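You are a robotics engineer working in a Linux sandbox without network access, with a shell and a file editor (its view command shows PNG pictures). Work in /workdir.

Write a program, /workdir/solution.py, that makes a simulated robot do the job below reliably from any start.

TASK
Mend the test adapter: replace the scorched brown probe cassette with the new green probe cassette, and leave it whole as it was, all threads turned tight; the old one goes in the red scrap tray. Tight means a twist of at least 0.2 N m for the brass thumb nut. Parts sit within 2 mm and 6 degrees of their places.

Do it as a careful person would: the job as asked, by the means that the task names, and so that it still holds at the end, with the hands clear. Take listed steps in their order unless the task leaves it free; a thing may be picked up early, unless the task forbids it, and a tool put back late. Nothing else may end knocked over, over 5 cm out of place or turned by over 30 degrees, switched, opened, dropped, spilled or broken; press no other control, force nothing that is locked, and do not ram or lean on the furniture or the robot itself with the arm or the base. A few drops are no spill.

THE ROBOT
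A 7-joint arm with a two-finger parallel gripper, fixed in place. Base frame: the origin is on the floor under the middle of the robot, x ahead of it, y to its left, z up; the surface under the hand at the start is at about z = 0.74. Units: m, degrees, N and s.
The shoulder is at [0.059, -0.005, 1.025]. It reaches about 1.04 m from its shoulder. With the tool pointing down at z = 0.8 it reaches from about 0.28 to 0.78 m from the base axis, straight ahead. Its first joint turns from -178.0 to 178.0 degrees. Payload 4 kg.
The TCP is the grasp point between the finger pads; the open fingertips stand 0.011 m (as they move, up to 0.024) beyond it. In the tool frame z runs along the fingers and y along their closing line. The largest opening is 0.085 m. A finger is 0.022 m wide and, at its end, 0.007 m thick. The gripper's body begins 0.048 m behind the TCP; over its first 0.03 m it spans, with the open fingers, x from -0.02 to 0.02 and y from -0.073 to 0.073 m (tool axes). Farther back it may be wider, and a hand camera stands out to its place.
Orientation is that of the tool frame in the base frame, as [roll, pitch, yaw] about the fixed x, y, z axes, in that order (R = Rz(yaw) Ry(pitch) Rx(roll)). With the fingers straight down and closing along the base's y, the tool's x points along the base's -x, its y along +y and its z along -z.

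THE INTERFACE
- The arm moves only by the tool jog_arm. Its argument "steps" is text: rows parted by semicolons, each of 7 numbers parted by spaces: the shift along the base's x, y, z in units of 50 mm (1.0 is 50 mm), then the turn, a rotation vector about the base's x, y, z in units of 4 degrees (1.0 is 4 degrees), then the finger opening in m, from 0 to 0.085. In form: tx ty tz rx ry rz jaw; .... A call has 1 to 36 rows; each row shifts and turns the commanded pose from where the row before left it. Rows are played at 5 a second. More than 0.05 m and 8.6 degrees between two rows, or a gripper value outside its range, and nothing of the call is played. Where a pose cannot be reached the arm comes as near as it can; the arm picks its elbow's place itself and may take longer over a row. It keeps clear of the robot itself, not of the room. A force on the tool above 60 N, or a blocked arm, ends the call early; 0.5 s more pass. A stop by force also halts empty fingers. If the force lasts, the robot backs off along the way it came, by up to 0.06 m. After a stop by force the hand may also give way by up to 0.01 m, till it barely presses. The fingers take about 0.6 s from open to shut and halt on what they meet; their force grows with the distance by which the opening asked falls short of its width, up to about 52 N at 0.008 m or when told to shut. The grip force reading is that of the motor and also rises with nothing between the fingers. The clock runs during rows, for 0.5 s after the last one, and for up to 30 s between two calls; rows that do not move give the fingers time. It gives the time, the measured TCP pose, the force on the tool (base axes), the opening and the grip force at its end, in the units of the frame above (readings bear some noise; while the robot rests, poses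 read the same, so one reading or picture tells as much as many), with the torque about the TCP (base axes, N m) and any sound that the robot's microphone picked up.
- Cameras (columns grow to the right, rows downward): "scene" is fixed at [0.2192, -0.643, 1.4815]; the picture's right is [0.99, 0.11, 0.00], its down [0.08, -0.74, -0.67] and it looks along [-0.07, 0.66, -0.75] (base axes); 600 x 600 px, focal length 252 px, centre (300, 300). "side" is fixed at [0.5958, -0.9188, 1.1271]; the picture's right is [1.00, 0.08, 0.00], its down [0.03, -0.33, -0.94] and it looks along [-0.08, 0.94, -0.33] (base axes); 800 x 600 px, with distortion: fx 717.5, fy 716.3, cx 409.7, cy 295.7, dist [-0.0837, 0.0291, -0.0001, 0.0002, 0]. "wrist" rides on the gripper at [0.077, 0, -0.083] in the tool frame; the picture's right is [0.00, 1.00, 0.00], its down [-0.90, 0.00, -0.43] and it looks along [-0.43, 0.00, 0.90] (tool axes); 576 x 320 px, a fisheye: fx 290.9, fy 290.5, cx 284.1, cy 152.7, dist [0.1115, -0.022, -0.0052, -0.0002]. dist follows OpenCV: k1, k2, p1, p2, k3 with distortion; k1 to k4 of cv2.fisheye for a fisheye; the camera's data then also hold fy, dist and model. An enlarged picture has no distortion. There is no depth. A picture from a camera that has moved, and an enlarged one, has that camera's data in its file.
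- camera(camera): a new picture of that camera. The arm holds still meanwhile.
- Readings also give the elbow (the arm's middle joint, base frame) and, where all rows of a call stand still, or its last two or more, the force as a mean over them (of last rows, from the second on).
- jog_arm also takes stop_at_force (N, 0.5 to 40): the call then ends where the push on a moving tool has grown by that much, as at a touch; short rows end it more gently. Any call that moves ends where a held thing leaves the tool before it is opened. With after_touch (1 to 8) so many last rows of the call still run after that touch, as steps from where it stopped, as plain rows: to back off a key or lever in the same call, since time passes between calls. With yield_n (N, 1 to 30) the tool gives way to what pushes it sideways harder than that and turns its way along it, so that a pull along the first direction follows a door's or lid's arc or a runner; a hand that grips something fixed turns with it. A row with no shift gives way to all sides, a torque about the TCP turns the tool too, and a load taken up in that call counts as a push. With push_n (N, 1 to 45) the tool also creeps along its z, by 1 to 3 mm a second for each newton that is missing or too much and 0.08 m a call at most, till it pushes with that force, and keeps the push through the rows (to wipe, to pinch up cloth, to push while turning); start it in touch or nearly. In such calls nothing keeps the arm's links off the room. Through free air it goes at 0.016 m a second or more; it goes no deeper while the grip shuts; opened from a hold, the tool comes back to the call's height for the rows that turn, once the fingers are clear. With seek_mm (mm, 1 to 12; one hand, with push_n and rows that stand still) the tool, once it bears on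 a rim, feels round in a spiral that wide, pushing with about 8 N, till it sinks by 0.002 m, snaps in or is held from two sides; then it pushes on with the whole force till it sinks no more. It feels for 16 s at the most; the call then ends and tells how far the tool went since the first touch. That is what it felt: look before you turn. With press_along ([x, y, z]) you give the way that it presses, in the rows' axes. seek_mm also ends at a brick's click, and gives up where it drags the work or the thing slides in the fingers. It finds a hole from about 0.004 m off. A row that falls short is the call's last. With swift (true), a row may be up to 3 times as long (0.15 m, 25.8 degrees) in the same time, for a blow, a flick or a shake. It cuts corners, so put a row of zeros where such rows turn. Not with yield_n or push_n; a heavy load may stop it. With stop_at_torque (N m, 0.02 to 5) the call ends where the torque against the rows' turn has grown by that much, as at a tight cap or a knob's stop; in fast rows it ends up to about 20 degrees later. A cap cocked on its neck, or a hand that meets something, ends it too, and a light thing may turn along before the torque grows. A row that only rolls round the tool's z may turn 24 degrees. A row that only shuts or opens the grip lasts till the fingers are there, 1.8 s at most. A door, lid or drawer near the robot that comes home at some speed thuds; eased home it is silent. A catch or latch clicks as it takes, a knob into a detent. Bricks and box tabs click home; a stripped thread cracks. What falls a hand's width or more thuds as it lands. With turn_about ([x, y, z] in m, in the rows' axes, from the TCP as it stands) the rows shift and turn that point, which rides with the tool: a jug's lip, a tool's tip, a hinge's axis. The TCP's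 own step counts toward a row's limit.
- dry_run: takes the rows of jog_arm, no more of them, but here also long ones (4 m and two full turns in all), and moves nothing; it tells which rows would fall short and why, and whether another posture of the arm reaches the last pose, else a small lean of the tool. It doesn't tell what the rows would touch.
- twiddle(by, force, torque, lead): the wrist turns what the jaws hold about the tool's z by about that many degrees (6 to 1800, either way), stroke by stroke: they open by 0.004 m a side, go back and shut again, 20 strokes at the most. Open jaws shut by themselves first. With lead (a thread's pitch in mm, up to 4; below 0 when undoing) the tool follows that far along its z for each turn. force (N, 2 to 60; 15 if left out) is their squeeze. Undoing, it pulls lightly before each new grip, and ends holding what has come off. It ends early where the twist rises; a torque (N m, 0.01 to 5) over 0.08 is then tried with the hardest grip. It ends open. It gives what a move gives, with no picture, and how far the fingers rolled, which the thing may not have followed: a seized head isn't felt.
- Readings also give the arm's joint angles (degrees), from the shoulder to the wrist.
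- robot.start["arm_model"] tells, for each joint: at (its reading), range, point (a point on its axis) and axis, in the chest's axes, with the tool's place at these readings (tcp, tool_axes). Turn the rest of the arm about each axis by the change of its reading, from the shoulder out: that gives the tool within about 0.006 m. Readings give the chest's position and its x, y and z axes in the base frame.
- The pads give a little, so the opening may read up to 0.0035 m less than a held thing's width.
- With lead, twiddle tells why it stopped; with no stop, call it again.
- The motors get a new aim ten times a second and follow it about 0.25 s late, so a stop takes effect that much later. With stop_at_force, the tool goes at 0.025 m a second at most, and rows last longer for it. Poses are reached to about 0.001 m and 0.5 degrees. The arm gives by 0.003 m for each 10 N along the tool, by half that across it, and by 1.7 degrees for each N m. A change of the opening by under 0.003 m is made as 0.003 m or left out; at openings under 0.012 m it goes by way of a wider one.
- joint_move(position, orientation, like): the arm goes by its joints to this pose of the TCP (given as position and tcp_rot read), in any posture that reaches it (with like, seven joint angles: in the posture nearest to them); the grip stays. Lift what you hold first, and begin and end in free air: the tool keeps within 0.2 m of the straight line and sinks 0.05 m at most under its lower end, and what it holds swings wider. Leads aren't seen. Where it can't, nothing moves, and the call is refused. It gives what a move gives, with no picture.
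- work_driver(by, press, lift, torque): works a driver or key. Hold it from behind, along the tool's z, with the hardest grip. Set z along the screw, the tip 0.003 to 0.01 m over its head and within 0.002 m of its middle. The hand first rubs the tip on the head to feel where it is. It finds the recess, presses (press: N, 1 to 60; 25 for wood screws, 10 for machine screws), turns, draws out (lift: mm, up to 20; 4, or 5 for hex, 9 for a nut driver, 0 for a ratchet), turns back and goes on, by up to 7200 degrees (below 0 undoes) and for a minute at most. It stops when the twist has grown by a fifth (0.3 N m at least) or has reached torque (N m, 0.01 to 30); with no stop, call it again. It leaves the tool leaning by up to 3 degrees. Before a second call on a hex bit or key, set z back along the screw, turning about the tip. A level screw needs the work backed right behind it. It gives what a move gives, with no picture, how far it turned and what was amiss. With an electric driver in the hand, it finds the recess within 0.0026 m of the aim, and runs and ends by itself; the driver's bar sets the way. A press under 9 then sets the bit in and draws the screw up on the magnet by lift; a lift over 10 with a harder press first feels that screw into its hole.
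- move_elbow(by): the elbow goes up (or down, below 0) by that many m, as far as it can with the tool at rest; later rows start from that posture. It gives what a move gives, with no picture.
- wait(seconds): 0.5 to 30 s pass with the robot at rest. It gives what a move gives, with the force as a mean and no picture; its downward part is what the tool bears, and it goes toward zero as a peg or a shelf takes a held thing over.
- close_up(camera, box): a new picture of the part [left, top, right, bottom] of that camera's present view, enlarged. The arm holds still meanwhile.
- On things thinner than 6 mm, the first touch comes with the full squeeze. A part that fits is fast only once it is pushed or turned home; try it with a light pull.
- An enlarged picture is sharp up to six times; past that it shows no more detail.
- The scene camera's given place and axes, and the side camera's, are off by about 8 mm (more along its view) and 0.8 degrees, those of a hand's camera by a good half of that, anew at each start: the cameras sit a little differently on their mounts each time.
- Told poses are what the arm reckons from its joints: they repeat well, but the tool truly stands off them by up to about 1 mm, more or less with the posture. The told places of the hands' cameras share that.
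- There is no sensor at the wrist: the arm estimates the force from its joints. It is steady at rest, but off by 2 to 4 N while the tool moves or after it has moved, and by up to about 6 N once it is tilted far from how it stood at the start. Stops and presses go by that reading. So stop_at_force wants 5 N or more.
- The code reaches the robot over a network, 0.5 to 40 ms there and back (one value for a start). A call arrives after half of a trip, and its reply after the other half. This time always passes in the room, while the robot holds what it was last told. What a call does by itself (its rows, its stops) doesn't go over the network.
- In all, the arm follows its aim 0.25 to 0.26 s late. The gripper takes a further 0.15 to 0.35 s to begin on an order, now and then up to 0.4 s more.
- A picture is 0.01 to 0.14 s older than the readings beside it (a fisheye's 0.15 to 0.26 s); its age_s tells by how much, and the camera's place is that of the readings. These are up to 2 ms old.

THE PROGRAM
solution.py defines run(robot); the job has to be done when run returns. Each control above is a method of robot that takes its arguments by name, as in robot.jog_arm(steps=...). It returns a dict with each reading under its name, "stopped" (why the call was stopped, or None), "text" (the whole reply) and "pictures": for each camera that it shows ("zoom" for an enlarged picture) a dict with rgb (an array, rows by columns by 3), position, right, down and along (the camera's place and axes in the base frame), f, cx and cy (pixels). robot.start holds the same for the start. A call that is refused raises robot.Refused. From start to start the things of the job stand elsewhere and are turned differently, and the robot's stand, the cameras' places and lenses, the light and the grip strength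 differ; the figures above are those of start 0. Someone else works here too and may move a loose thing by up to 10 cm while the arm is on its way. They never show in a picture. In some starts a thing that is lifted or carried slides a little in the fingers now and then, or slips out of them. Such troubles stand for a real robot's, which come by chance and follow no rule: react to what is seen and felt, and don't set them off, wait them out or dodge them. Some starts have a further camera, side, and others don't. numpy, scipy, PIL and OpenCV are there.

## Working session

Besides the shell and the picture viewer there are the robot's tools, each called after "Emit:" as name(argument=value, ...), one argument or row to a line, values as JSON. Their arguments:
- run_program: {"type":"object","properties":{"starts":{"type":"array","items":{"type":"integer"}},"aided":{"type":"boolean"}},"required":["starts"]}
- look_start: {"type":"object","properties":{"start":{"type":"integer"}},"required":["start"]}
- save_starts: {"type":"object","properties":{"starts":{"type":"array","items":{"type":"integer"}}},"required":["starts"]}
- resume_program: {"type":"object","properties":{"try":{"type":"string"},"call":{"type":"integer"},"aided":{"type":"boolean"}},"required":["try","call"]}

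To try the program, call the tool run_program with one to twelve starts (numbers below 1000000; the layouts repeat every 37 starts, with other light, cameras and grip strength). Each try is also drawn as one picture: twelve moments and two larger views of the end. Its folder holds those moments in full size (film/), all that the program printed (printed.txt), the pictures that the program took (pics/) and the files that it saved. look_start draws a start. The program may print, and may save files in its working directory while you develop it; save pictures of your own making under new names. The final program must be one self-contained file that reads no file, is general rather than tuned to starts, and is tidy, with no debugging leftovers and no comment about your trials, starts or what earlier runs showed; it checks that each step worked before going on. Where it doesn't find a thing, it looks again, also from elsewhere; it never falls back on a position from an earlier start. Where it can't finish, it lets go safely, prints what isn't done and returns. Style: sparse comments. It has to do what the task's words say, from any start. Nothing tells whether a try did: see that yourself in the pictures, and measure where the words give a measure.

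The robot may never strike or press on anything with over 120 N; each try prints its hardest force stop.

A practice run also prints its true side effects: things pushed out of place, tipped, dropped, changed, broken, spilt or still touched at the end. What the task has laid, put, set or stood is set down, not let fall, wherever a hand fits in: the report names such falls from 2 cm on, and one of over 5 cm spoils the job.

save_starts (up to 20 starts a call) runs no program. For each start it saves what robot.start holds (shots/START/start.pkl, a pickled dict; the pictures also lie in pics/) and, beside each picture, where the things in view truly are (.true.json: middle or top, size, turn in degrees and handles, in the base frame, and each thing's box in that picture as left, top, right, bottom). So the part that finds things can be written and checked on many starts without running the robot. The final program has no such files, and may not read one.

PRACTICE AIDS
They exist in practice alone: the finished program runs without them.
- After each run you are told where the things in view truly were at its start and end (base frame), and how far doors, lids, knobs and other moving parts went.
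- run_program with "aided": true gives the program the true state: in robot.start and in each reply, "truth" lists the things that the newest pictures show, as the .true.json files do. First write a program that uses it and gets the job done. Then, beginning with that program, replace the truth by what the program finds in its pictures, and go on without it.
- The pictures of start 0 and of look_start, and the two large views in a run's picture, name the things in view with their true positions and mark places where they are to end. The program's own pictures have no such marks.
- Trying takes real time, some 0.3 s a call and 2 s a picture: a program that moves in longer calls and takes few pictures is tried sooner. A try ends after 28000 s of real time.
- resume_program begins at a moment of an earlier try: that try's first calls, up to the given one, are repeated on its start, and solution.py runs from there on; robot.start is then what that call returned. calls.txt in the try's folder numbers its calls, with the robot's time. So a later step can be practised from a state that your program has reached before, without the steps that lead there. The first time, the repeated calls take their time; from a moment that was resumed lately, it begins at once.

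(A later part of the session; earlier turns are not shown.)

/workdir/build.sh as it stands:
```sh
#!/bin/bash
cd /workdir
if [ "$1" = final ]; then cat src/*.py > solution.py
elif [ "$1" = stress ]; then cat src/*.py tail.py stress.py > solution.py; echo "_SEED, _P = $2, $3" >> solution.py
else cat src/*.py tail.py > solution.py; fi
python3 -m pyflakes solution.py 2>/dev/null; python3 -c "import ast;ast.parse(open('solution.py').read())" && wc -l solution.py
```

```bash
cd /workdir && cat src/5_bench.py
```

```text
# ---------------------------------------------------------------- the bench

LEVELS = TABLE + np.arange(0, 0.08, 0.01)

# The ways in which a thing may slide between the pads: a turn about the closing line, and shifts along x and z.
SLIPS = list(product((0, 7, -7, 15, -15, 25, -25), (0, 0.004, -0.004), (0, 0.004, -0.004, 0.008, 0.012)))


class Bench:
    """What is known of the things, and the looking that tells it.

    Each thing's place is kept relative to what bears it: the table, the adapter, the tray or the hand.
    """

    def __init__(self, arm):
        self.arm, self.mount, self.lost = arm, np.zeros(6), set()
        self.places = {name: ('adapter', SEATS[name]) for name in ('old', 'frame', *NUTS)}
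        cells = grid(arm.shoulder, 1.1, 0.01, TABLE)
        self.cells, self.radii = cells, arm.bearing(cells)[0]
        self.bare, self.ever_bare, self.top, self.open = np.zeros((4, *self.radii.shape), bool)
        self.chosen, self.shunned, self.surveyed = [], np.zeros((0, 4, 4)), False

    def where(self, name):
        if name in ('table', 'hand'):
            return self.arm.T if name == 'hand' else np.eye(4)
        bearer, T = self.places[name]
        return self.where(bearer) @ T

    def put(self, name, T, bearer='table'):
        self.places[name] = (bearer, inv(self.where(bearer)) @ T)
        self.lost.discard(name)
        self.arm.load = apply(self.places[name][1], SHAPES[name].hull) if bearer == 'hand' else self.arm.load
        if not self.on('hand'):
            self.arm.load = np.zeros((0, 3))

    def lose(self, name):
        self.put(name, self.where(name) if name in self.places else self.arm.T)
        self.lost.add(name)

    def on(self, bearer):
        return [name for name, place in self.places.items() if place[0] == bearer]

    def known(self):
        placed = {'table', 'hand', *self.places} - self.lost
        return [name for name, (bearer, _) in self.places.items() if name in placed and bearer in placed]

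    def others(self, *names):
        return [(SHAPES[name], self.where(name)) for name in self.known() if name not in names]

    def rise_of(self, name):
        """How far a part on the adapter stands over its seat."""
        return self.places[name][1][2, 3] - SEATS[name][2, 3]

    def cell(self, points):
        index = np.round((points[..., :2] - self.cells[0, 0, :2]) / 0.01).astype(int)
        return tuple(np.clip(index, 0, len(self.cells) - 1).T)

    # Choosing a pose for the hand

    def choose(self, options, allowed=lambda T, *rest: True):
        """The best of the options (cost, tool pose, ...) that is within reach and allowed, less its cost."""
        arm, ranked = self.arm, []
        for cost, T, *rest in options:
            _, azimuth, _, roll, *lean = arm.polar(T)
            if abs(roll) < 150 and arm.reaches(T) and arm.reaches(shifted(arm.over(T), 0.01 * Z)):
                unknown = 1 - self.open[self.cell(apply(T, HAND_HULL))].mean()
                failed = np.exp(-(((self.shunned - T) * (3, 3, 3, 40)) ** 2).sum((1, 2))).sum()
                cost += (roll / 120) ** 2 + np.hypot(*lean) / 10 + max(0, azimuth - MAST) / 2 + 20 * unknown + 2 * failed
                ranked.append((cost, len(ranked), T, *rest))
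        for _, _, *option in sorted(ranked):
            if allowed(*option):
                self.chosen.append(option[0])
                return option
        raise NoWay('no way to reach it')

    def shun(self):
        """Makes the poses that led to a trouble less likely to be chosen again."""
        self.shunned, self.chosen = np.array([*self.shunned, *self.chosen[-4:]]).reshape(-1, 4, 4), []

    # Pictures

    def look(self, wide=False):
        robot, arm = self.arm.robot, self.arm
        if wide:
            picture = robot.camera(camera='wrist')['pictures']['wrist']
        else:
            picture = robot.close_up(camera='wrist', box=[124, 0, 444, 320])['pictures']['zoom']
        view = View(picture, self.mount, (hand_shape(arm.opening, 0.0015, False), arm.T))
        if wide:
            self.chart(view)
        return view

    def chart(self, view):
        """Notes where the table is bare. Its open part takes in the things, but nothing as big as the leaflet."""
        points, distance = self.cells.reshape(-1, 3), ndimage.distance_transform_edt
        seen = ndimage.binary_erosion(view.sees(points, self.others()).reshape(self.bare.shape), np.ones((3, 3)))
        self.bare[seen] = view.shows('table', self.cells[seen])
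        self.ever_bare |= ndimage.binary_opening(self.bare)
        self.top = distance(distance(~self.ever_bare) <= 10) > 10
        self.open = self.top | (self.radii < 0.45)
        self.arm.fence = self.arm.bearing(self.cells[distance(self.open) < 11])

    def view_of(self, p, rolls, distance, wide=False):
        """A picture with the fingers aimed at a point, at the first of the rolls that has a clear sight of it."""
        radius, azimuth = self.arm.bearing(p)
        around, others = p + 0.01 * np.r_[np.eye(3), -np.eye(3)[:2]], self.others()

        def options():
            for (i, roll), lean in product(enumerate(rolls), range(0, 50, 5)):
                T = backed(self.arm.posed(radius, azimuth, p[2], roll, 0, -lean), distance)
                T = backed(T, min(0, self.arm.headroom(T)) / T[2, 2])
                hidden = sum(shape.hides(P, apply(T, WRIST_EYE), around).mean() for shape, P in others)
                yield 0.7 * i + 5 * hidden * bool(self.lost), T

        self.arm.travel(self.choose(options())[0], OPEN)
        return self.look(wide)

    def overview(self, azimuths, lean=35):
        arm, views = self.arm, []
        for azimuth in azimuths:
            T = arm.posed(0.45, min(arm.ahead + azimuth, MAST), TABLE + 0.33, 0, 0, -lean)
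            arm.travel(swung(T, max(0, arm.ahead + azimuth - MAST) / 2 * Z, T[:3, 3]), OPEN)
            views.append(self.look(wide=True))
        return views

    # Measuring things near where they should be

    def track(self, name, view, least=0.55):
        """Measures a thing anew; tells whether the view shows it about where it was."""
        if name == 'adapter':
            parts = [part for part in self.on('adapter') if part not in NUTS]
            shape, others = assembly_shape(parts), self.others(name, *parts)
        else:
            shape, others = SHAPES[name], self.others(name)
        T, bearer = self.where(name), self.places[name][0]
        if bearer == 'adapter':
            seat = self.where('adapter') @ SEATS[name]
            guesses = [shifted(seat, k * 0.002 * Z) for k in range(5) if name in NUTS]
            score, T = best_fit([view], shape, [T, *guesses], others, AXIAL, enough=0.75)
        else:
            guesses = [T, *(slide(view, shape, T, others, reach) for reach in (0.002, 0.005, 0.012, 0.025))]
            slack, judge = LEVEL if abs(T[2, 2]) > 0.999 else STILL, likeness if name in NUTS else agreement
            score, T = best_fit([view], shape, guesses, others, slack, judge=judge)
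        if score >= least:
            self.put(name, T, bearer)
        return score >= least

    def confirm(self, name, view, least=0.5):
        """Measures a thing and what bears it; one that does not show counts as lost."""
        for thing in (self.places[name][0], name):
            if thing in SHAPES and not self.track(thing, view, least):
                self.lose(thing)
                raise Trouble(f'the {LABELS[thing]} is not where it should be')

    def feel(self, view):
        """Measures how the held thing sits between the pads; tells by how much it has shifted there."""
        name, = self.on('hand')
        T, tool = self.where(name), self.arm.T[:3, :3]
        pads, y = apply(self.arm.T, (fingertip(self.arm.opening) - 0.006) * Z), tool[:, 1]
        closing = np.round(y @ T[:3, :3])
        skew = unit(np.cross(T[:3, :3] @ closing, y)) * between(unit(T[:3, :3] @ closing), y)
        shares = np.linspace(1, 0, 1 + int(np.linalg.norm(skew) / 2))
        guesses = [shifted(swung(swung(T, share * skew, pads), angle * y, pads), tool @ (x, 0, z))
                   for angle, x, z in SLIPS for share in shares]
        slack = np.r_[np.where(closing, 0.0005, 0.0025), np.where(closing, 0.5 if name in NUTS else 4, 0.3)]
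        score, held = best_fit([view], SHAPES[name], guesses, self.others(name), slack, enough=0.88)
        if score < 0.4:
            raise Trouble(f'the {LABELS[name]} does not show in the fingers')
        self.put(name, held, 'hand')
        return apart(held, T)

    def locate(self, name):
        if name in self.lost or not self.track(name, self.view_of(self.where(name)[:3, 3], (0, -40, 40), 0.12)):
            self.search(name)

    # Searching

    def sightings(self, name, views, middle, extent, levels=LEVELS):
        """Rough poses on the open table at which the views may show the thing."""
        if name == 'adapter' and 'frame' in self.on('adapter'):
            found = [at_height(T, TABLE) for T in patches(views, SHAPES['frame'], middle, extent, [TABLE + FRAME_SEAT])]
        else:
            found = patches(views, SHAPES[name], middle, extent, [TABLE] if name in ('adapter', 'tray') else levels)
        twins = [self.where(other) for other in NUTS if name in NUTS and other != name and other in self.known()]
        return [T for T in found if self.top[self.cell(T[:3, 3])] and all(aside(T, twin) > 0.02 for twin in twins)]

    def search(self, name):
        """Looks for a thing round its last place, then all over the table."""
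        self.lose(name)
        last = at(self.where(name)[:3, 3], TABLE + 0.02)
        middle = self.arm.posed(0.55, self.arm.ahead, TABLE)[:3, 3]
        for scan, about, extent in (
                (lambda: [self.view_of(last, (roll, 0), 0.2, True) for roll in (-50, 50)], last, 0.25),
                (lambda: self.overview((-30, 0, 30)), middle, 0.5),
                (lambda: self.overview((60, 20, -20, -60), 25), middle, 0.7)):
            if any(self.recognise(name, T) for T in self.sightings(name, scan(), about, extent)[:3]):
                return
        raise Trouble(f'the {LABELS[name]} is not to be seen')

    def recognise(self, name, rough):
        """Looks at a sighting from two sides, and works out how the thing lies there."""
        shape, others = assembly_shape(self.on(name)) if name == 'adapter' else SHAPES[name], self.others(name)
        middle, distance = apply(rough, shape.middle), 0.06 + 0.5 * shape.size[0]
        try:
            views = [self.view_of(middle, (-55, -95, -15), distance)]
            views.append(self.view_of(middle, self.arm.polar(self.arm.T)[3] + (110, 75, 150), distance))
        except NoWay:
            return False
        score = 0
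        for T in self.sightings(name, views, middle, distance)[:1]:
            score, T = find_pose(views, name, T, others) if name in SEATS else best_fit(views, shape, [T], others, FREE, 0.012)
        if score < 0.55:
            return False
        if between(T[:3, 2] * np.sign(T[2, 2]), Z) < (8 if name in NUTS else 2):
            R = axes(unit(at(T[:3, 1], 0)), np.sign(T[2, 2]) * Z)
            on_table = abs(shape.lowest(T) - TABLE) < 0.004 and self.bearer_of(name, T) == 'table'
            T = shape.resting(R, apply(T, shape.middle), TABLE) if on_table else pose(T[:3, 3], R)
            T = fit(views[-1], shape, T, others, LEVEL)
        elif name in NUTS:
            T = pose(T[:3, 3], axes(unit(np.cross(Z, T[:3, 2])), T[:3, 2]))
        if T[:3, 0] @ self.where(name)[:3, 0] < 0:
            T = T @ flat((0, 0, 0), 180)
        self.put(name, T, self.bearer_of(name, T))
        return True

    def bearer_of(self, name, T):
        if name in SEATS and 'adapter' in self.known():
            seat = self.where('adapter') @ SEATS[name]
            square = name in NUTS or abs(wrap(yaw_of(T) - yaw_of(seat), 180)) < 3
            down = T[2, 3] - seat[2, 3] < 0.002 + THREAD * (name in NUTS)
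            if aside(T, seat) < 0.002 and tilt_of(T) < (8 if name in NUTS else 3) and square and down:
                return 'adapter'
        if name in SEATS and 'tray' in self.known():
            if (np.abs(apply(inv(self.where('tray')) @ T, SHAPES[name].hull)) < (0.075, 0.055, 0.045)).all():
                return 'tray'
        return 'table'

    def survey(self):
        """Finds the table and the things on it, and measures the wrist camera's mount on the adapter."""
        arm = self.arm
        for name in ('adapter', 'new', 'tray'):
            self.lose(name)
        for picture in arm.robot.start['pictures'].values():
            self.chart(View(picture))
        near = self.cells[self.ever_bare & (self.radii < 0.7)]
        arm.ahead = float(min(np.median(arm.bearing(near if len(near) else arm.T[:3, 3])[1]), MAST - 15))
        arm.rise()
        arm.home()
        middle = arm.posed(0.55, arm.ahead, TABLE)[:3, 3]
        for azimuths, lean in (((0, -30, 30), 35), ((60, 20, -20, -60), 25)):
            views = self.overview(azimuths, lean)
            if any(self.calibrate(T) for T in self.sightings('adapter', views, middle, 0.6)[:2]):
                break
        else:
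            raise Trouble('the test adapter is not to be seen')
        for view in views:
            view.mount = self.mount
        for name in ('new', 'tray'):
            for T in self.sightings(name, views, middle, 0.6, [TABLE])[:1]:
                self.put(name, T)
        self.surveyed = True

    def calibrate(self, rough):
        parts = self.on('adapter')
        shape = assembly_shape(parts)
        top = apply(rough, NUT_SEAT * Z)
        along = 0.06 * rough[:3, 0]
        views, seeming, self.mount = [], [], np.zeros(6)
        for offset, rolls, distance in ((0, (0,), 0.13), (along, (-70, -100), 0.09), (-along, (70, 100), 0.09), (0, (40,), 0.2)):
            view = self.view_of(top + offset, rolls, distance)
            guesses = [at_height(T, TABLE + dz) for dz in (0, 0.006, -0.006, 0.012, -0.012)
                       for T in patches([view], SHAPES['frame'], top, 0.1, [TABLE + FRAME_SEAT + dz])[:1]]
            score, T = best_fit([view], shape, seeming[:1] + guesses, [], FREE, 0.015, 0.75)
            if score > 0.5:
                views.append(view)
                seeming.append(T if T[:3, 0] @ rough[:3, 0] > 0 else T @ flat((0, 0, 0), 180))
        if len(views) < 3:
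            return False
        mount, T = find_mount(views, shape, seeming, flat(at(seeming[0][:3, 3], TABLE), yaw_of(seeming[0])))
        if min(agreement(view, shape, T, []) for view in views) < 0.6:
            return False
        self.mount = mount
        self.put('adapter', T)
        return True
```

```bash
cd /workdir && cat src/6_job.py
```

```text
# ---------------------------------------------------------------- the job

TRIES = 10


class Job:
    def __init__(self, robot):
        self.arm = Arm(robot)
        self.bench = Bench(self.arm)
        self.grip, self.tight, self.dragged, self.checked = None, set(), np.zeros(3), False

    # Picking up

    def has_room(self, T, opening, *but):
        """Whether the hand is clear at T, and on its way down to it."""
        hand = hand_shape(opening)
        near = [(shape, P) for shape, P in self.bench.others(*but) if aside(T, P) < 0.35]
        return hand.lowest(T) > TABLE + 0.0015 and all(
            hand.gap(P, *thing) > 0.0008 for P in (T, backed(T, 0.012), backed(T), shifted(backed(T), 0.025 * Z))
            for thing in near)

    def grasps(self, name, grips):
        P, on_stud = self.bench.where(name), name in NUTS and self.seated(name)
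        for grip in grips:
            site, width = P @ grip.site, grip.width
            tips = list(product((-0.011, 0.011), (-width / 2 - 0.007, width / 2 + 0.007), (fingertip(width),)))
            rolls = [roll for roll in (0, 5, -5, 9, -9, 13, -13)
                     if abs(np.radians(roll)) * width <= 0.55 * SHAPES[name].size[2] * (name not in NUTS)]
            pitches = (0,) if on_stud else range(-50, 51, 5) if abs(site[2, 1]) < 0.85 else ()
            for k, pitch, roll in product((-1, 1), pitches, rolls):
                R = axes(k * site[:3, 1], -Z) @ turn(pitch * Y) @ turn(roll * X)
                T = backed(pose(site[:3, 3], R), fingertip(width) - grip.bite)
                askew = between(R[:, 2], site[:3, 2])
                if askew < 60:
                    T = shifted(T, site[:3, 2] * min(0, grip.limit - apply(inv(site) @ T, tips)[:, 2].max()))
                T = shifted(T, Z * max(0, TABLE + 0.002 - apply(T, tips)[:, 2].min()))
                cost = askew / 8 + abs(roll) / 3 + 30 * np.linalg.norm(grip.site[:3, 3]) + 3 * abs(grip.site[2, 1])
                for higher, spare in product((0, 0.003), (0.022, 0.010)) if R[2, 2] < -0.55 else ():
                    yield cost + 700 * higher - 100 * spare, shifted(T, higher * Z), width + spare, grip

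    def approach(self, name):
        """Brings the open fingers round a thing."""
        arm, bench, shape = self.arm, self.bench, SHAPES[name]

        def allowed(T, opening, grip):
            return self.has_room(T, opening) and self.has_room(T, grip.width, name)

        try:
            T, opening, self.grip = bench.choose(self.grasps(name, shape.grips), allowed)
        except NoWay:
            T, opening, self.grip = bench.choose(self.grasps(name, shape.spare_grips), allowed)
        relative = inv(bench.where(name)) @ T
        arm.travel(backed(T), opening)
        bench.confirm(name, bench.look())
        if not arm.descend(bench.where(name) @ relative):
            bench.lose(name)
            raise Trouble(f'the fingers do not get round the {LABELS[name]}')
        arm.settle()

    def shut_on(self, name):
        arm, bench = self.arm, self.bench
        before = bench.where(name)
        if not bench.track(name, bench.look(), 0.3) or aside(before, bench.where(name)) > 0.003:
            bench.lose(name)
            raise Trouble(f'the {LABELS[name]} is not between the fingers')
        arm.grip(0)
        if abs(arm.opening - self.grip.width) > 0.004:
            bench.lose(name)
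            raise Trouble(f'the fingers missed the {LABELS[name]}')

    def lift(self, name, P):
        """Lifts the gripped thing from P, gently. If it does not come, lets go of it and tells so."""
        arm, bench = self.arm, self.bench
        aim, y, place = arm.aim, arm.T[:3, 1], bench.places[name]
        P = shifted(P, y * (y @ (arm.T - P @ self.grip.site)[:3, 3]))
        if name in NUTS and abs(y @ P[:3, 2]) < 0.7:
            P = pose(P[:3, 3], axes(y, P[:3, 2]))
        bench.put(name, P, 'hand')
        if arm.creep(shifted(aim, 0.028 * Z), 0.003):
            arm.rise()
            bench.feel(bench.look())
            return True
        arm.creep(aim)
        arm.grip(self.grip.width + 0.02)
        bench.put(name, bench.where(place[0]) @ place[1], place[0])
        return False

    def take(self, name):
        if name in NUTS and self.seated(name):
            return self.unscrew(name)
        try:
            self.approach(name)
        except NoWay:
            if not self.seated(name):
                self.dislodge(name)
            raise
        self.shut_on(name)
        if not self.lift(name, self.bench.where(name)):
            self.bench.lose(name)
            raise Trouble(f'the {LABELS[name]} is stuck')

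    def pushes(self, name, length):
        """Poses of the shut fingers behind a thing, each with a way along which it would come to lie better."""
        arm, bench, shape = self.arm, self.bench, SHAPES[name]
        P, backs = bench.where(name), np.arange(0, 0.12, 0.002)
        middle, hull = apply(P, shape.middle), apply(P, shape.hull)
        top = hull[:, 2].max()

        def gap(shift, *but):
            return min(shape.gap(shifted(P, shift), *other) for other in bench.others(name, *but))

        for way in map(heading, range(0, 360, 15)):
            gaps = [gap(k * length * way, *NUTS) for k in (0, 0.3, 0.6, 1)]
            if min(gaps[1:]) < min(gaps[0] - 0.002, 0.003) or not bench.top[bench.cell(middle + 0.13 * way)]:
                continue
            cost = 20 * max(0, arm.bearing(middle + length * way)[0] - 0.65) - 100 * min(gap(length * way), 0.03)
            cost += 10 * (way @ P[:3, 2]) * (name in ('old', 'new'))
            for z in top - np.array([0.007, 0.005, 0.011, 0.016]):
                line = at(hull[hull[:, 2] > z].mean(0), z) - np.outer(backs, way)
                off = np.min([shape.distance(P, line + up * Z) for up in (0, top - z)], axis=0)
                start, touch = (np.flatnonzero(off < d).max(initial=0) + 1 for d in (0.015, 0.005))
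                for roll, lean in product(range(-90, 91, 30), range(0, 46, 15)) if start - touch < 8 else ():
                    T = backed(arm.posed(*arm.bearing(line[start]), z, roll, 0, -lean), fingertip(0))
                    yield cost + 100 * abs(top - z - 0.007) + 30 * backs[start], T, way

    def dislodge(self, name):
        """Pushes a thing that cannot be gripped as it lies off what it leans on, or over onto its foot."""
        arm, bench, length = self.arm, self.bench, 0.055

        def allowed(T, way):
            sweep = [shifted(T, k * length * way) for k in (0.3, 0.6, 1)]
            return self.has_room(T, 0) and all(arm.reaches(P) and self.has_room(P, 0, name) for P in sweep)

        T, way = bench.choose(self.pushes(name, length), allowed)
        arm.travel(backed(T), 0)
        bench.lose(name)
        if arm.descend(T):
            arm.creep(shifted(T, length * way), 0.003)
            arm.creep(shifted(arm.aim, -0.005 * way))
        arm.rise()

    # Setting down

    def tool_for(self, name, P):
        return P @ inv(self.bench.places[name][1])

    def can_let_go(self, T, *_):
        return self.has_room(T, self.grip.width + 0.012, *self.bench.on('hand'))

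    def sight(self, goal, wide=False):
        """Measures the held thing and its goal in one picture."""
        view = self.bench.look(wide)
        self.bench.feel(view)
        self.bench.confirm(goal, view)

    def lower(self, T):
        """Lowers the held thing till it bears; tells how far over T that was."""
        self.arm.creep(shifted(T, -0.006 * Z), 0.002, 7)
        return self.arm.T[2, 3] - T[2, 3]

    def release(self, name, P, bearer):
        """Lets go of a thing that is to lie at P, backs off, and sees that it does."""
        arm, bench = self.arm, self.bench
        arm.grip(self.grip.width + 0.012)
        bench.put(name, P, bearer)
        arm.rise()
        arm.grip(OPEN)
        bench.confirm(name, bench.look())

    def free_spots(self, name):
        """Bare places on the table with room round them for a thing, the best first, with their costs."""
        bench, cells = self.bench, self.bench.cells.reshape(-1, 3)
        bare = bench.bare.ravel().copy()
        for shape, P in bench.others(name):
            bare &= shape.distance(flat(at(P[:3, 3], TABLE), yaw_of(P)), cells) > 0.008
        room = ndimage.distance_transform_edt(bare.reshape(bench.bare.shape)).ravel() * 0.01 - SHAPES[name].size[0] / 2
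        cost = (np.linalg.norm(cells - at(self.arm.T[:3, 3], TABLE), axis=1) + 5 * np.maximum(0, 0.075 - room)
                + 3 * np.maximum(0, np.abs(bench.radii.ravel() - 0.52) - 0.08) + 10 * (room < 0.025))
        for _ in range(25):
            i = cost.argmin()
            if cost[i] < 10:
                yield 10 * cost[i], cells[i]
                cost[np.linalg.norm(cells - cells[i], axis=1) < 0.04] = 10

    def park(self, name):
        """Sets the held thing on a free place of the table, as near upright as the grip allows."""
        arm, bench, shape = self.arm, self.bench, SHAPES[name]

        hand = hand_shape(self.grip.width + 0.012)
        tilts = [0 * X, 180 * X, 90 * Y, -90 * Y] + [k * X for k in (30, -30, 45, -45, 58, -58) if name not in NUTS]

        def options():
            for (cost, spot), tilt in product(self.free_spots(name), tilts):
                for yaw in (90, -90) if tilt[1] else range(0, 360, 15):
                    R = turn((arm.bearing(spot)[1] + yaw) * Z) @ turn(tilt)
                    if self.tool_for(name, pose(R=R))[2, 2] > -0.5:
                        break
                    P = shape.resting(R, spot, TABLE)
                    lack = max(0, TABLE + 0.002 - hand.lowest(self.tool_for(name, P)))
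                    if lack < 0.01:
                        yield cost + np.linalg.norm(tilt) / 5 + 500 * lack, self.tool_for(name, shifted(P, lack * Z)), P

        for _ in range(6):
            T, P = bench.choose(options(), self.can_let_go)
            arm.travel(T)
            slid = bench.feel(bench.look(wide=True)) > 0.003
            around = np.linalg.norm(bench.cells - at(P[:3, 3], TABLE), axis=2) < shape.size[0] / 2 + 0.025
            if not slid and bench.bare[around].all():
                if arm.descend(shifted(T, 0.012 * Z)) and self.lower(T) < 0.008:
                    return self.release(name, P, 'table')
                bench.bare[around] = False
        raise Trouble('there is no free place on the table')

    def seat(self, name):
        arm, bench = self.arm, self.bench
        seat = shifted(SEATS[name], THREAD * Z * (name in NUTS))
        entry = (DECK + 0.008 if name == 'new' else STUD_TIP) + 0.004 - seat[2, 3]
        turns = [(0, a) for a in range(0, 360, 15)] if name in NUTS else [(0, 0), (3 * (name == 'frame'), 180)]

        def tool(seat):
            return self.tool_for(name, bench.where('adapter') @ seat)

        seats = [(cost, seat @ flat((0, 0, 0), angle)) for cost, angle in turns]
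        _, seat = bench.choose([(cost, tool(seat), seat) for cost, seat in seats],
                               lambda T, _: T[2, 2] < -0.97 and self.can_let_go(T))
        arm.travel(tool(seat))
        self.sight('adapter')
        for _ in range(4):
            arm.creep(shifted(tool(seat), entry * Z))
            self.sight('adapter')
            arm.creep(shifted(tool(seat), entry * Z))
            arm.settle()
            if self.lower(tool(seat)) < 0.002:
                return self.release(name, bench.where('adapter') @ seat @ inv(pose(R=seat[:3, :3])), 'adapter')
        raise Trouble(f'the {LABELS[name]} does not go into its seat')

    def scrap(self):
        arm, bench, shape = self.arm, self.bench, SHAPES['old']

        def options():
            tray = bench.where('tray')
            tangent = heading(arm.bearing(tray[:3, 3])[1] + 90)
            for along, yaw, lean in product((0, 0.015, -0.015), (0, 180), range(0, 21, 2)):
                R = turn(yaw_of(tray) * Z + yaw * Z)
                P = shape.resting(turn(-lean * tangent) @ R, apply(tray, along * X), TABLE + 0.004)
                yield 20 * abs(along) + lean / 5, self.tool_for('old', P), pose(at(P[:3, 3], TABLE + 0.004), R)

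        def plan():
            return bench.choose(options(), self.can_let_go)

        bench.locate('tray')
        self.take('old')
        arm.travel(plan()[0])
        self.sight('tray', wide=True)
        T, P = plan()
        if not arm.descend(shifted(T, 0.012 * Z)) or self.lower(T) > 0.006:
            bench.lose('tray')
            raise Trouble('the brown cassette does not go into the tray')
        self.release('old', P, 'tray')

    # The nuts

    def unscrew(self, name):
        arm, bench = self.arm, self.bench
        self.tight.discard(name)
        for rounds in range(8):
            self.approach(name)
            left = THREAD - bench.rise_of(name)
            if left < 0.0005 + 0.0004 * max(0, rounds - 2):
                self.shut_on(name)
                if self.lift(name, bench.where(name)):
                    return
            grip = inv(arm.T) @ bench.where(name)
            if 'still held' in arm.twiddle(-360 * (max(left, 0) / PITCH + 0.75), 1.0):
                arm.grip(0)
                if self.lift(name, arm.T @ grip):
                    return
            self.leave(name)
        raise Trouble('the thumb nut does not come off')

    def leave(self, name):
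        """Backs off a nut that has been turned, taking its new height from the hand's."""
        arm, bench = self.arm, self.bench
        site, width, bite, _ = self.grip
        height = arm.T[2, 3] - (site[2, 3] - bite + fingertip(width)) - TABLE - NUT_SEAT
        bench.put(name, bench.where('adapter') @ shifted(SEATS[name], np.clip(height, 0, THREAD) * Z), 'adapter')
        arm.grip(width + 0.022)
        arm.rise()

    def tighten(self, name):
        """Turns the nut till it has taken the torque twice running and is seen to be down on the frame."""
        firm = 0
        for _ in range(8):
            self.approach(name)
            if firm and self.bench.rise_of(name) > 0.002:
                break
            firm = firm + 1 if 'rose to the torque' in self.arm.twiddle(1800, TIGHT) else 0
            self.leave(name)
            if firm == 2:
                return self.tight.add(name)
        self.unscrew(name)
        raise Trouble('the thumb nut does not run down')

    # Sliding the adapter, where a nut stands too far out for the hand to be upright over it

    def within_reach(self, adapter):
        studs = [self.arm.bearing(apply(adapter, k * STUD_X * X)) for k in (-1, 1)]
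        return all(self.arm.reaches(self.arm.posed(radius + 0.012, azimuth, CLEAR + 0.025)) for radius, azimuth in studs)

    def way_is_free(self, way):
        bench = self.bench
        others = bench.others('adapter', *bench.on('adapter'))
        return all(SHAPES['adapter'].gap(shifted(bench.where('adapter'), k * way), shape, P) > 0.008
                   for k in (0.5, 1) for shape, P in others)

    def drag(self, way):
        arm, bench = self.arm, self.bench
        self.approach('frame')
        self.shut_on('frame')
        adapter, start = bench.where('adapter'), arm.T
        try:
            arm.go(shifted(arm.aim, way + 0.005 * unit(way)), 0.003)
            arm.go(arm.T, 0.003)
        finally:
            moved = at(arm.T[:3, 3] - start[:3, 3], 0)
            bench.put('adapter', shifted(adapter, moved))
            self.dragged += moved
        arm.grip(OPEN)
        bench.locate('adapter')

    def draw_near(self):
        adapter = self.bench.where('adapter')
        azimuth = self.arm.bearing(adapter[:3, 3])[1]
        for length, angle in product(np.arange(0.015, 0.16, 0.005), (0, 20, -20, 40, -40, 60, -60)):
            way = -length * heading(azimuth + angle)
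            if self.within_reach(shifted(adapter, way - 0.005 * unit(way))) and self.way_is_free(way):
                return self.drag(way)
        raise Trouble('the test adapter cannot be brought within reach')

    def push_back(self):
        if not self.way_is_free(-self.dragged):
            raise Trouble('something stands where the test adapter stood')
        self.drag(-self.dragged)

    # The order of the work

    def seated(self, name):
        return name in self.bench.on('adapter')

    def laid_aside(self, name):
        P = self.bench.where(name)
        return name in self.bench.on('table') and P[2, 3] < TABLE + (0.02 if name in NUTS else 0.003)

    def take_off(self, name):
        self.take(name)
        self.park(name)

    def put_on(self, name):
        self.take(name)
        self.seat(name)

    def check(self):
        bench = self.bench
        for name in ('old', *NUTS):
            bench.confirm(name, bench.view_of(bench.where(name)[:3, 3], (0, -40, 40), 0.07))
        self.tight = {name for name in self.tight if bench.rise_of(name) < 0.002}
        self.checked = len(self.tight) == 2

    def to_do(self):
        """The steps that are still open, in their order."""
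        bench = self.bench
        if not bench.surveyed:
            yield 'find the things and mend the adapter', bench.survey
            return
        for name in sorted(bench.lost):
            yield f'find the {LABELS[name]}', partial(bench.search, name)
        if self.seated('frame') and len(self.tight) < 2 and not self.within_reach(bench.where('adapter')):
            yield 'bring the adapter within reach', self.draw_near
        for which, name in zip(('first', 'second'), NUTS):
            if not (self.seated('new') and self.seated('frame') or self.laid_aside(name)):
                yield f'take off the {which} nut', partial(self.take_off, name)
        if not (self.seated('new') or self.laid_aside('frame')):
            yield 'take off the frame', partial(self.take_off, 'frame')
        if 'old' not in bench.on('tray'):
            yield 'put the brown cassette in the tray', self.scrap
        for name in ('new', 'frame'):
            if not self.seated(name):
                yield f'put the {LABELS[name]} in place', partial(self.put_on, name)
        for which, name in zip(('first', 'second'), NUTS):
            if not self.seated(name):
                yield f'put on the {which} nut', partial(self.put_on, name)
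            if name not in self.tight:
                yield f'tighten the {which} nut', partial(self.tighten, name)
        if np.linalg.norm(self.dragged) > 0.015:
            yield 'slide the adapter back', self.push_back
        if not self.checked:
            yield 'check the work', self.check

    def free_hand(self):
        """Sets down whatever is still held, and lifts the hand clear."""
        arm, bench = self.arm, self.bench
        arm.read(arm.robot.wait(seconds=0.5))
        for name in bench.on('hand'):
            if arm.opening > 0.005:
                return self.park(name)
            bench.lose(name)
        arm.grip(min(OPEN, arm.opening + 0.012))
        arm.rise()

    def let_go(self):
        """The last resort: lowers what is held onto whatever lies beneath."""
        arm = self.arm
        for name in self.bench.on('hand'):
            arm.creep(at_height(arm.aim, TABLE), 0.003)
            arm.grip(min(OPEN, arm.opening + 0.012))
            self.bench.lose(name)
        arm.rise()

    def attempt(self, action):
        try:
            action()
            return True
        except (Trouble, self.arm.robot.Refused) as trouble:
            print(f'Trouble: {trouble}.')
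            self.bench.shun()
            return False

    def work(self):
        tries = Counter()
        for text, action in iter(lambda: next(self.to_do(), None), None):
            tries[text] += 1
            if tries[text] > TRIES:
                break
            if not self.attempt(action):
                any(self.attempt(way_out) for way_out in (self.free_hand, self.free_hand, self.let_go))
        self.attempt(partial(self.arm.travel, self.arm.posed(0.42, self.arm.ahead, TABLE + 0.28), OPEN))
        left = [text for text, _ in self.to_do()]
        print('Not done: ' + '; '.join(left) + '.' if left else 'Done.')


def run(robot):
    Job(robot).work()
```

```bash
cd /workdir && cat tail.py stress.py ev.py ed.py lg.sh ld.py crop.py; ls runs | tail -15; nproc
```

```text
# ======== development logging ========
import time as _time, pickle as _pickle, traceback as _tb
_LOG = open('log.txt', 'w')
_depth = [0]
_TRUTH = {}
_SHOTS = []
_NAMES = {'grey test adapter': 'adapter', 'green probe cassette': 'new', 'blue clamping frame': 'frame',
          'scorched brown probe cassette': 'old', 'red scrap tray': 'tray', 'brass thumb nut': 'nut'}
def _log(*a): print('  ' * _depth[0] + ' '.join(str(x) for x in a), file=_LOG, flush=True)
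def _f(x):
    if isinstance(x, np.ndarray) and x.shape == (4, 4):
        return '<%.4f %.4f %.4f y%.1f t%.1f>' % (*x[:3, 3], yaw_of(x), tilt_of(x) if x[2, 2] > 0 else tilt_of(x) - 180 - 0 * 1)
    if isinstance(x, np.ndarray): return str(np.round(x, 4).tolist()) if x.size < 8 else 'arr'
    if isinstance(x, (list, tuple)): return '[' + ' '.join(_f(y) for y in x[:6]) + ']'
    if isinstance(x, float): return '%.4g' % x
    if isinstance(x, View): return 'v%s' % getattr(x, 'n', '')
    if isinstance(x, (str, int, bool, type(None), np.bool_)): return str(x)
    return '.'
def _wrap(cls, name, enter=True):
    f = getattr(cls, name)
    def g(self, *a, **k):
        t = _time.time()
        if enter: _log('>', name, *map(_f, a))
        _depth[0] += 1
        try:
            r = f(self, *a, **k)
        except Exception as e:
            _depth[0] -= 1; _log('!', name, repr(e)); raise
        _depth[0] -= 1
        if r is not None or not enter: _log('<', name, *(() if enter else map(_f, a)), '=', _f(r), '(%.1fs)' % (_time.time() - t))
        return r
    setattr(cls, name, g)
for _n in 'dislodge approach shut_on lift take lower release park seat scrap unscrew tighten drag take_off put_on check free_hand let_go'.split(): _wrap(Job, _n)
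for _n in 'search recognise survey calibrate'.split(): _wrap(Bench, _n)
for _n in 'choose sightings feel'.split(): _wrap(Bench, _n, False)

_bf = best_fit
def best_fit(views, shape, guesses, others, slack, *a, **k):
    t = _time.time(); r = _bf(views, shape, guesses, others, slack, *a, **k)
    d = '' if r[1] is None else np.round((r[1][:3, 3] - guesses[0][:3, 3]) * 1e3, 1).tolist()
    _log('fit', _f(views), shape.colour, 'n', len(guesses), 'score %.2f' % r[0], _f(r[1]), 'd', d, '(%.1fs)' % (_time.time() - t))
    _SHOTS.append(('fit', [v.n for v in views], shape, guesses, others, slack, a, k, r))
    return r
_fm = find_mount
def find_mount(views, shape, *a):
    r = _fm(views, shape, *a); _log('mount', _f(r), [round(agreement(v, shape, r[1], []), 2) for v in views]); return r
_look = Bench.look
_VIEWS = []
def _look2(self, wide=False):
    v = _look(self, wide); v.n = len(_VIEWS)
    _VIEWS.append(dict(pic={**v.picture, 'rgb': cv2.imencode('.png', v.picture['rgb'])[1]}, mount=self.mount, w=self.arm.opening, T=self.arm.T, things={n: self.where(n) for n in self.known()}, truth=dict(_TRUTH)))
    return v
Bench.look = _look2
class _Proxy:
    def __init__(s, robot): s.r = robot; s.start = robot.start; s.Refused = robot.Refused
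    def __getattr__(s, name):
        def call(**k):
            r = getattr(s.r, name)(**k)
            known = {'stopped', 'text', 'time', 'position', 'tcp_rot', 'force', 'torque', 'gripper_width', 'finger_force', 'joint angles', 'elbow', 'chest position', 'chest axes', 'truth', 'pictures', "joints allow a turn about the tool's z of", 'mean force'}
            extra = {q: v for q, v in r.items() if q not in known and not q.startswith('stopped in')}
            kk = {q: (v.count(';') + 1 if q == 'steps' else v) for q, v in k.items() if q not in ('camera', 'box')}
            if 'position' in r: _log('.', name, *[_f(v) for v in kk.values()], 't', r['time'], r['position'], r['tcp_rot'], 'F', r['force'], 'w', r['gripper_width'], 'J3', r['joint angles'][2], 'J7', r['joint angles'][6], (r['stopped'] or '').replace('the force on the tool changed by as much as was asked', 'TOUCH').split('; the commanded')[0], extra or '')
            else: _log('.', name, 'v%d' % len(_VIEWS))
            T = {}
            for t in r.get('truth', []):
                if t['name'] in _NAMES and 'centre' in t: T.setdefault(_NAMES[t['name']], []).append((t['centre'], t['yaw'], t.get('tilt')))
            for n, v in T.items():
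                if _TRUTH.get(n) != v: _log('    TRUTH', n, v)
            _TRUTH.update(T)
            return r
        return call
_run = run
def run(robot):
    t = _time.time()
    try: _run(_Proxy(robot))
    except Exception:
        _log(_tb.format_exc()); print(_tb.format_exc()[-700:])
    print('real %.0f s, %d views' % (_time.time() - t, len(_VIEWS)))
    _pickle.dump((_VIEWS, [(s[0], s[1], s[2].__dict__, s[3], [(o.__dict__, P) for o, P in s[4]], *s[5:]) for s in _SHOTS]), open('shots.pkl', 'wb'))


# ======== development: let things fall on purpose ========
_take = Job.take
_rng = [None]
_dropped = Counter()
def _take2(self, name):
    _take(self, name)
    arm, bench = self.arm, self.bench
    if _rng[0] is None: _rng[0] = np.random.default_rng([_SEED, int(abs(arm.T[0, 3]) * 1e4)])
    rng = _rng[0]
    key = (name, self.seated('new'))
    if _dropped[key] or rng.random() > _P: return
    _dropped[key] += 1
    for _ in range(200):
        about = bench.where('adapter')[:3, 3] if rng.random() < 0.6 else bench.where('tray')[:3, 3] if rng.random() < 0.3 else arm.T[:3, 3]
        p = about + rng.uniform(-0.13, 0.13, 3)
        r, az = arm.bearing(p)
        c = arm.polar(arm.aim)
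        lean = rng.uniform(-1, 1, 2) * rng.choice([0, 0, 15, 35])
        T = arm.aloft(arm.posed(r, az, TABLE, np.clip(c[3] + rng.uniform(-60, 60), -130, 130), *lean))
        if arm.reaches(T) and ndimage.distance_transform_edt(bench.top)[bench.cell(p)] > 13: break
    else: return
    arm.travel(T)
    _log('DROP', name, _f(T), _f(lean))
    arm.jaw = OPEN
    arm.go(shifted(arm.aim, 0.015 * heading(rng.uniform(0, 360))), 0.006)
    bench.lose(name)
    raise Trouble('let fall on purpose')
Job.take = _take2
TRIES = 6
"""compact event log: python3 ev.py run [from_line [to_line]]"""
import sys,re,glob
run=sys.argv[1]
d=sorted(glob.glob(f'/workdir/runs/*_start{run}'))[-1] if run.isdigit() else f'/workdir/runs/{run}'
L=open(d+'/log.txt').read().split('\n')
a=int(sys.argv[2]) if len(sys.argv)>2 else 0; b=int(sys.argv[3]) if len(sys.argv)>3 else len(L)
truth={}; lastfit=''; lastex=None; cur=None
for i,l in enumerate(L):
    s=l.strip().replace('np.float64','')
    out=None
    if s.startswith('TRUTH'): truth[s.split()[1]]=s.split(None,2)[2]
    elif s.startswith('fit'): lastfit=re.sub(r' \(\d+\.\ds\)| n \d+','',s)
    elif s.startswith('DROP'): out=s[:10]
    elif s.startswith('> recognise'): cur=s.split()[2]
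    elif s.startswith('< recognise'): out=f"rec {cur} {s.split()[3]} {lastfit[4:].split(' d ')[0]} TRUTH {truth.get(cur[:3] if cur.startswith('nut') else cur)}"
    elif s.startswith('!'):
        ex=s.split(None,2)[2]
        if (ex,i-1)!=lastex and 'purpose' not in ex: out=s[:80]+('  | '+lastfit[4:] if 'where it should' in ex or 'between' in ex or 'show in' in ex else '')
        lastex=(ex,i)
    elif re.match(r'> (take_off|put_on|scrap|dislodge|park|check|drag|tighten|let_go)',s): out=s
    elif s.startswith('> release'): out=s
    elif 'out of reach' in s: out='OOR '+s.split('arm can')[1][:110]
    elif s.startswith('Traceback') or 'Error' in s: out=s
    if out and a<=i<=b: print(i,out[:200])
def sub(f,a,b):
    f='/workdir/src/'+[n for n in __import__('os').listdir('/workdir/src') if n.startswith(str(f))][0]
    s=open(f).read(); assert s.count(a)==1,(f,a,s.count(a)); open(f,'w').write(s.replace(a,b))
def span(f,a,z,b):
    """replace from the start of a up to (not including) z"""
    f='/workdir/src/'+[n for n in __import__('os').listdir('/workdir/src') if n.startswith(str(f))][0]
    s=open(f).read(); assert s.count(a)==1,(f,a,s.count(a)); i=s.index(a); j=s.index(z,i) if z else len(s); open(f,'w').write(s[:i]+b+s[j:])
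#!/bin/bash
# brief log: no plain moves
d=$1; [ -d "$d" ] || d=$(ls -d /workdir/runs/*_start$1 | tail -1)
grep -v "^ *\. jog_arm.*J7 [-0-9.]*  $" $d/log.txt | grep -v "\. close_up\|\. camera\|< choose" | sed -e 's/np.float64//g' -e 's/^ *//' -e 's/stopped in row/r/' | cut -c1-${2:-170}
from dev import *
def mkshape(d):
    s=Shape(); s.__dict__.update(d); return s
class Run:
    def __init__(s,run):
        s.V,s.F=pickle.load(open(f'/workdir/runs/{run}/shots.pkl','rb'))
    def view(s,i,mount=None):
        d=s.V[i]; pic=dict(d['pic']); pic['rgb']=cv2.imdecode(pic['rgb'],1)
        return View(pic,d['mount'] if mount is None else mount,(hand_shape(d['w'],0.0015,False),d['T']))
    def fits(s,i):
        return [dict(views=f[1],shape=mkshape(f[2]),guesses=f[3],others=[(mkshape(o),P) for o,P in f[4]],slack=f[5],a=f[6],k=f[7],r=f[8]) for f in s.F if i in f[1]]
    def pic(s,i,scale=1,overlay=True):
        v=s.view(i); fs=[f for f in s.fits(i) if f['r'][1] is not None]
        im=v.picture['rgb'][:,:,::-1].copy()
        if scale!=1: im=cv2.resize(im,None,fx=scale,fy=scale,interpolation=cv2.INTER_CUBIC)
        for f in fs if overlay else ():
            e=Edges(v,f['shape'],f['r'][1],f['others'],2)
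            if not e.count: continue
            o,w=e.match(2)
            for p,oo,ww in zip(e.uv,o,w):
                cv2.circle(im,tuple(np.round(((p+0.5)*scale-0.5)*16).astype(int)),16,(0,255,0) if abs(oo)<1.3 and ww>0.2 else (0,0,255),-1,cv2.LINE_AA,4)
        cv2.putText(im,f"v{i} "+' '.join('%.2f'%f['r'][0] for f in fs),(4,22),0,0.7,(255,0,255),2)
        return im
if __name__=='__main__':
    import sys
    R=Run(sys.argv[1]); ids=[int(x) for x in sys.argv[4:]]
    mont([R.pic(abs(i),overlay=i>=0) for i in ids],int(sys.argv[2]),'tmp/a.png',float(sys.argv[3]),label=False)
"""python3 crop.py half_m cols run:view[:n] ...  crops round the last fit of each view; -view = no overlay"""
import sys
from ld import *
half=float(sys.argv[1]); ims=[]; cache={}
for a in sys.argv[3:]:
    run,v,*k=a.split(':'); run=sorted(glob.glob(f'runs/*_start{run}'))[-1][5:] if run.isdigit() else run
    R=cache.get(run) or cache.setdefault(run,Run(run)); i=abs(int(v)); view=R.view(i)
    f=[f for f in R.fits(i) if f['r'][1] is not None][int(k[0]) if k else -1]
    c=apply(f['r'][1],f['shape'].size[2]/2*Z); uv=view.project(c)[0]; r=int(view.focal[0]*half/np.linalg.norm(c-view.eye))
    s=150/r; M=np.array([[s,0,150-s*uv[0]],[0,s,150-s*uv[1]]])
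    im=cv2.warpAffine(view.picture['rgb'][:,:,::-1].copy(),M,(300,300),flags=cv2.INTER_CUBIC)
    if not v.startswith('-'):
        e=Edges(view,f['shape'],f['r'][1],f['others'],2)
        if e.count:
            o,w=e.match(2)
            for p,oo,ww in zip(e.uv,o,w): cv2.circle(im,tuple(np.round((M@np.r_[p,1])*16).astype(int)),24,(0,255,0) if abs(oo)<1.3 and ww>0.2 else (0,0,255),-1,cv2.LINE_AA,4)
    cv2.putText(im,f"{a} {f['r'][0]:.2f}",(4,18),0,0.55,(255,0,255),2); ims.append(im)
mont(ims,int(sys.argv[2]),'tmp/a.png',1,label=False)
015_start24
015_start25
015_start32
015_start36
015_start9
016_start10
016_start12
016_start15
016_start23
016_start3
016_start36
016_start4
016_start6
016_start7
016_start8
2
```

```bash
cd /workdir && cp -r src tmp/src_v3 && ./build.sh
```

```text
1690 solution.py
```

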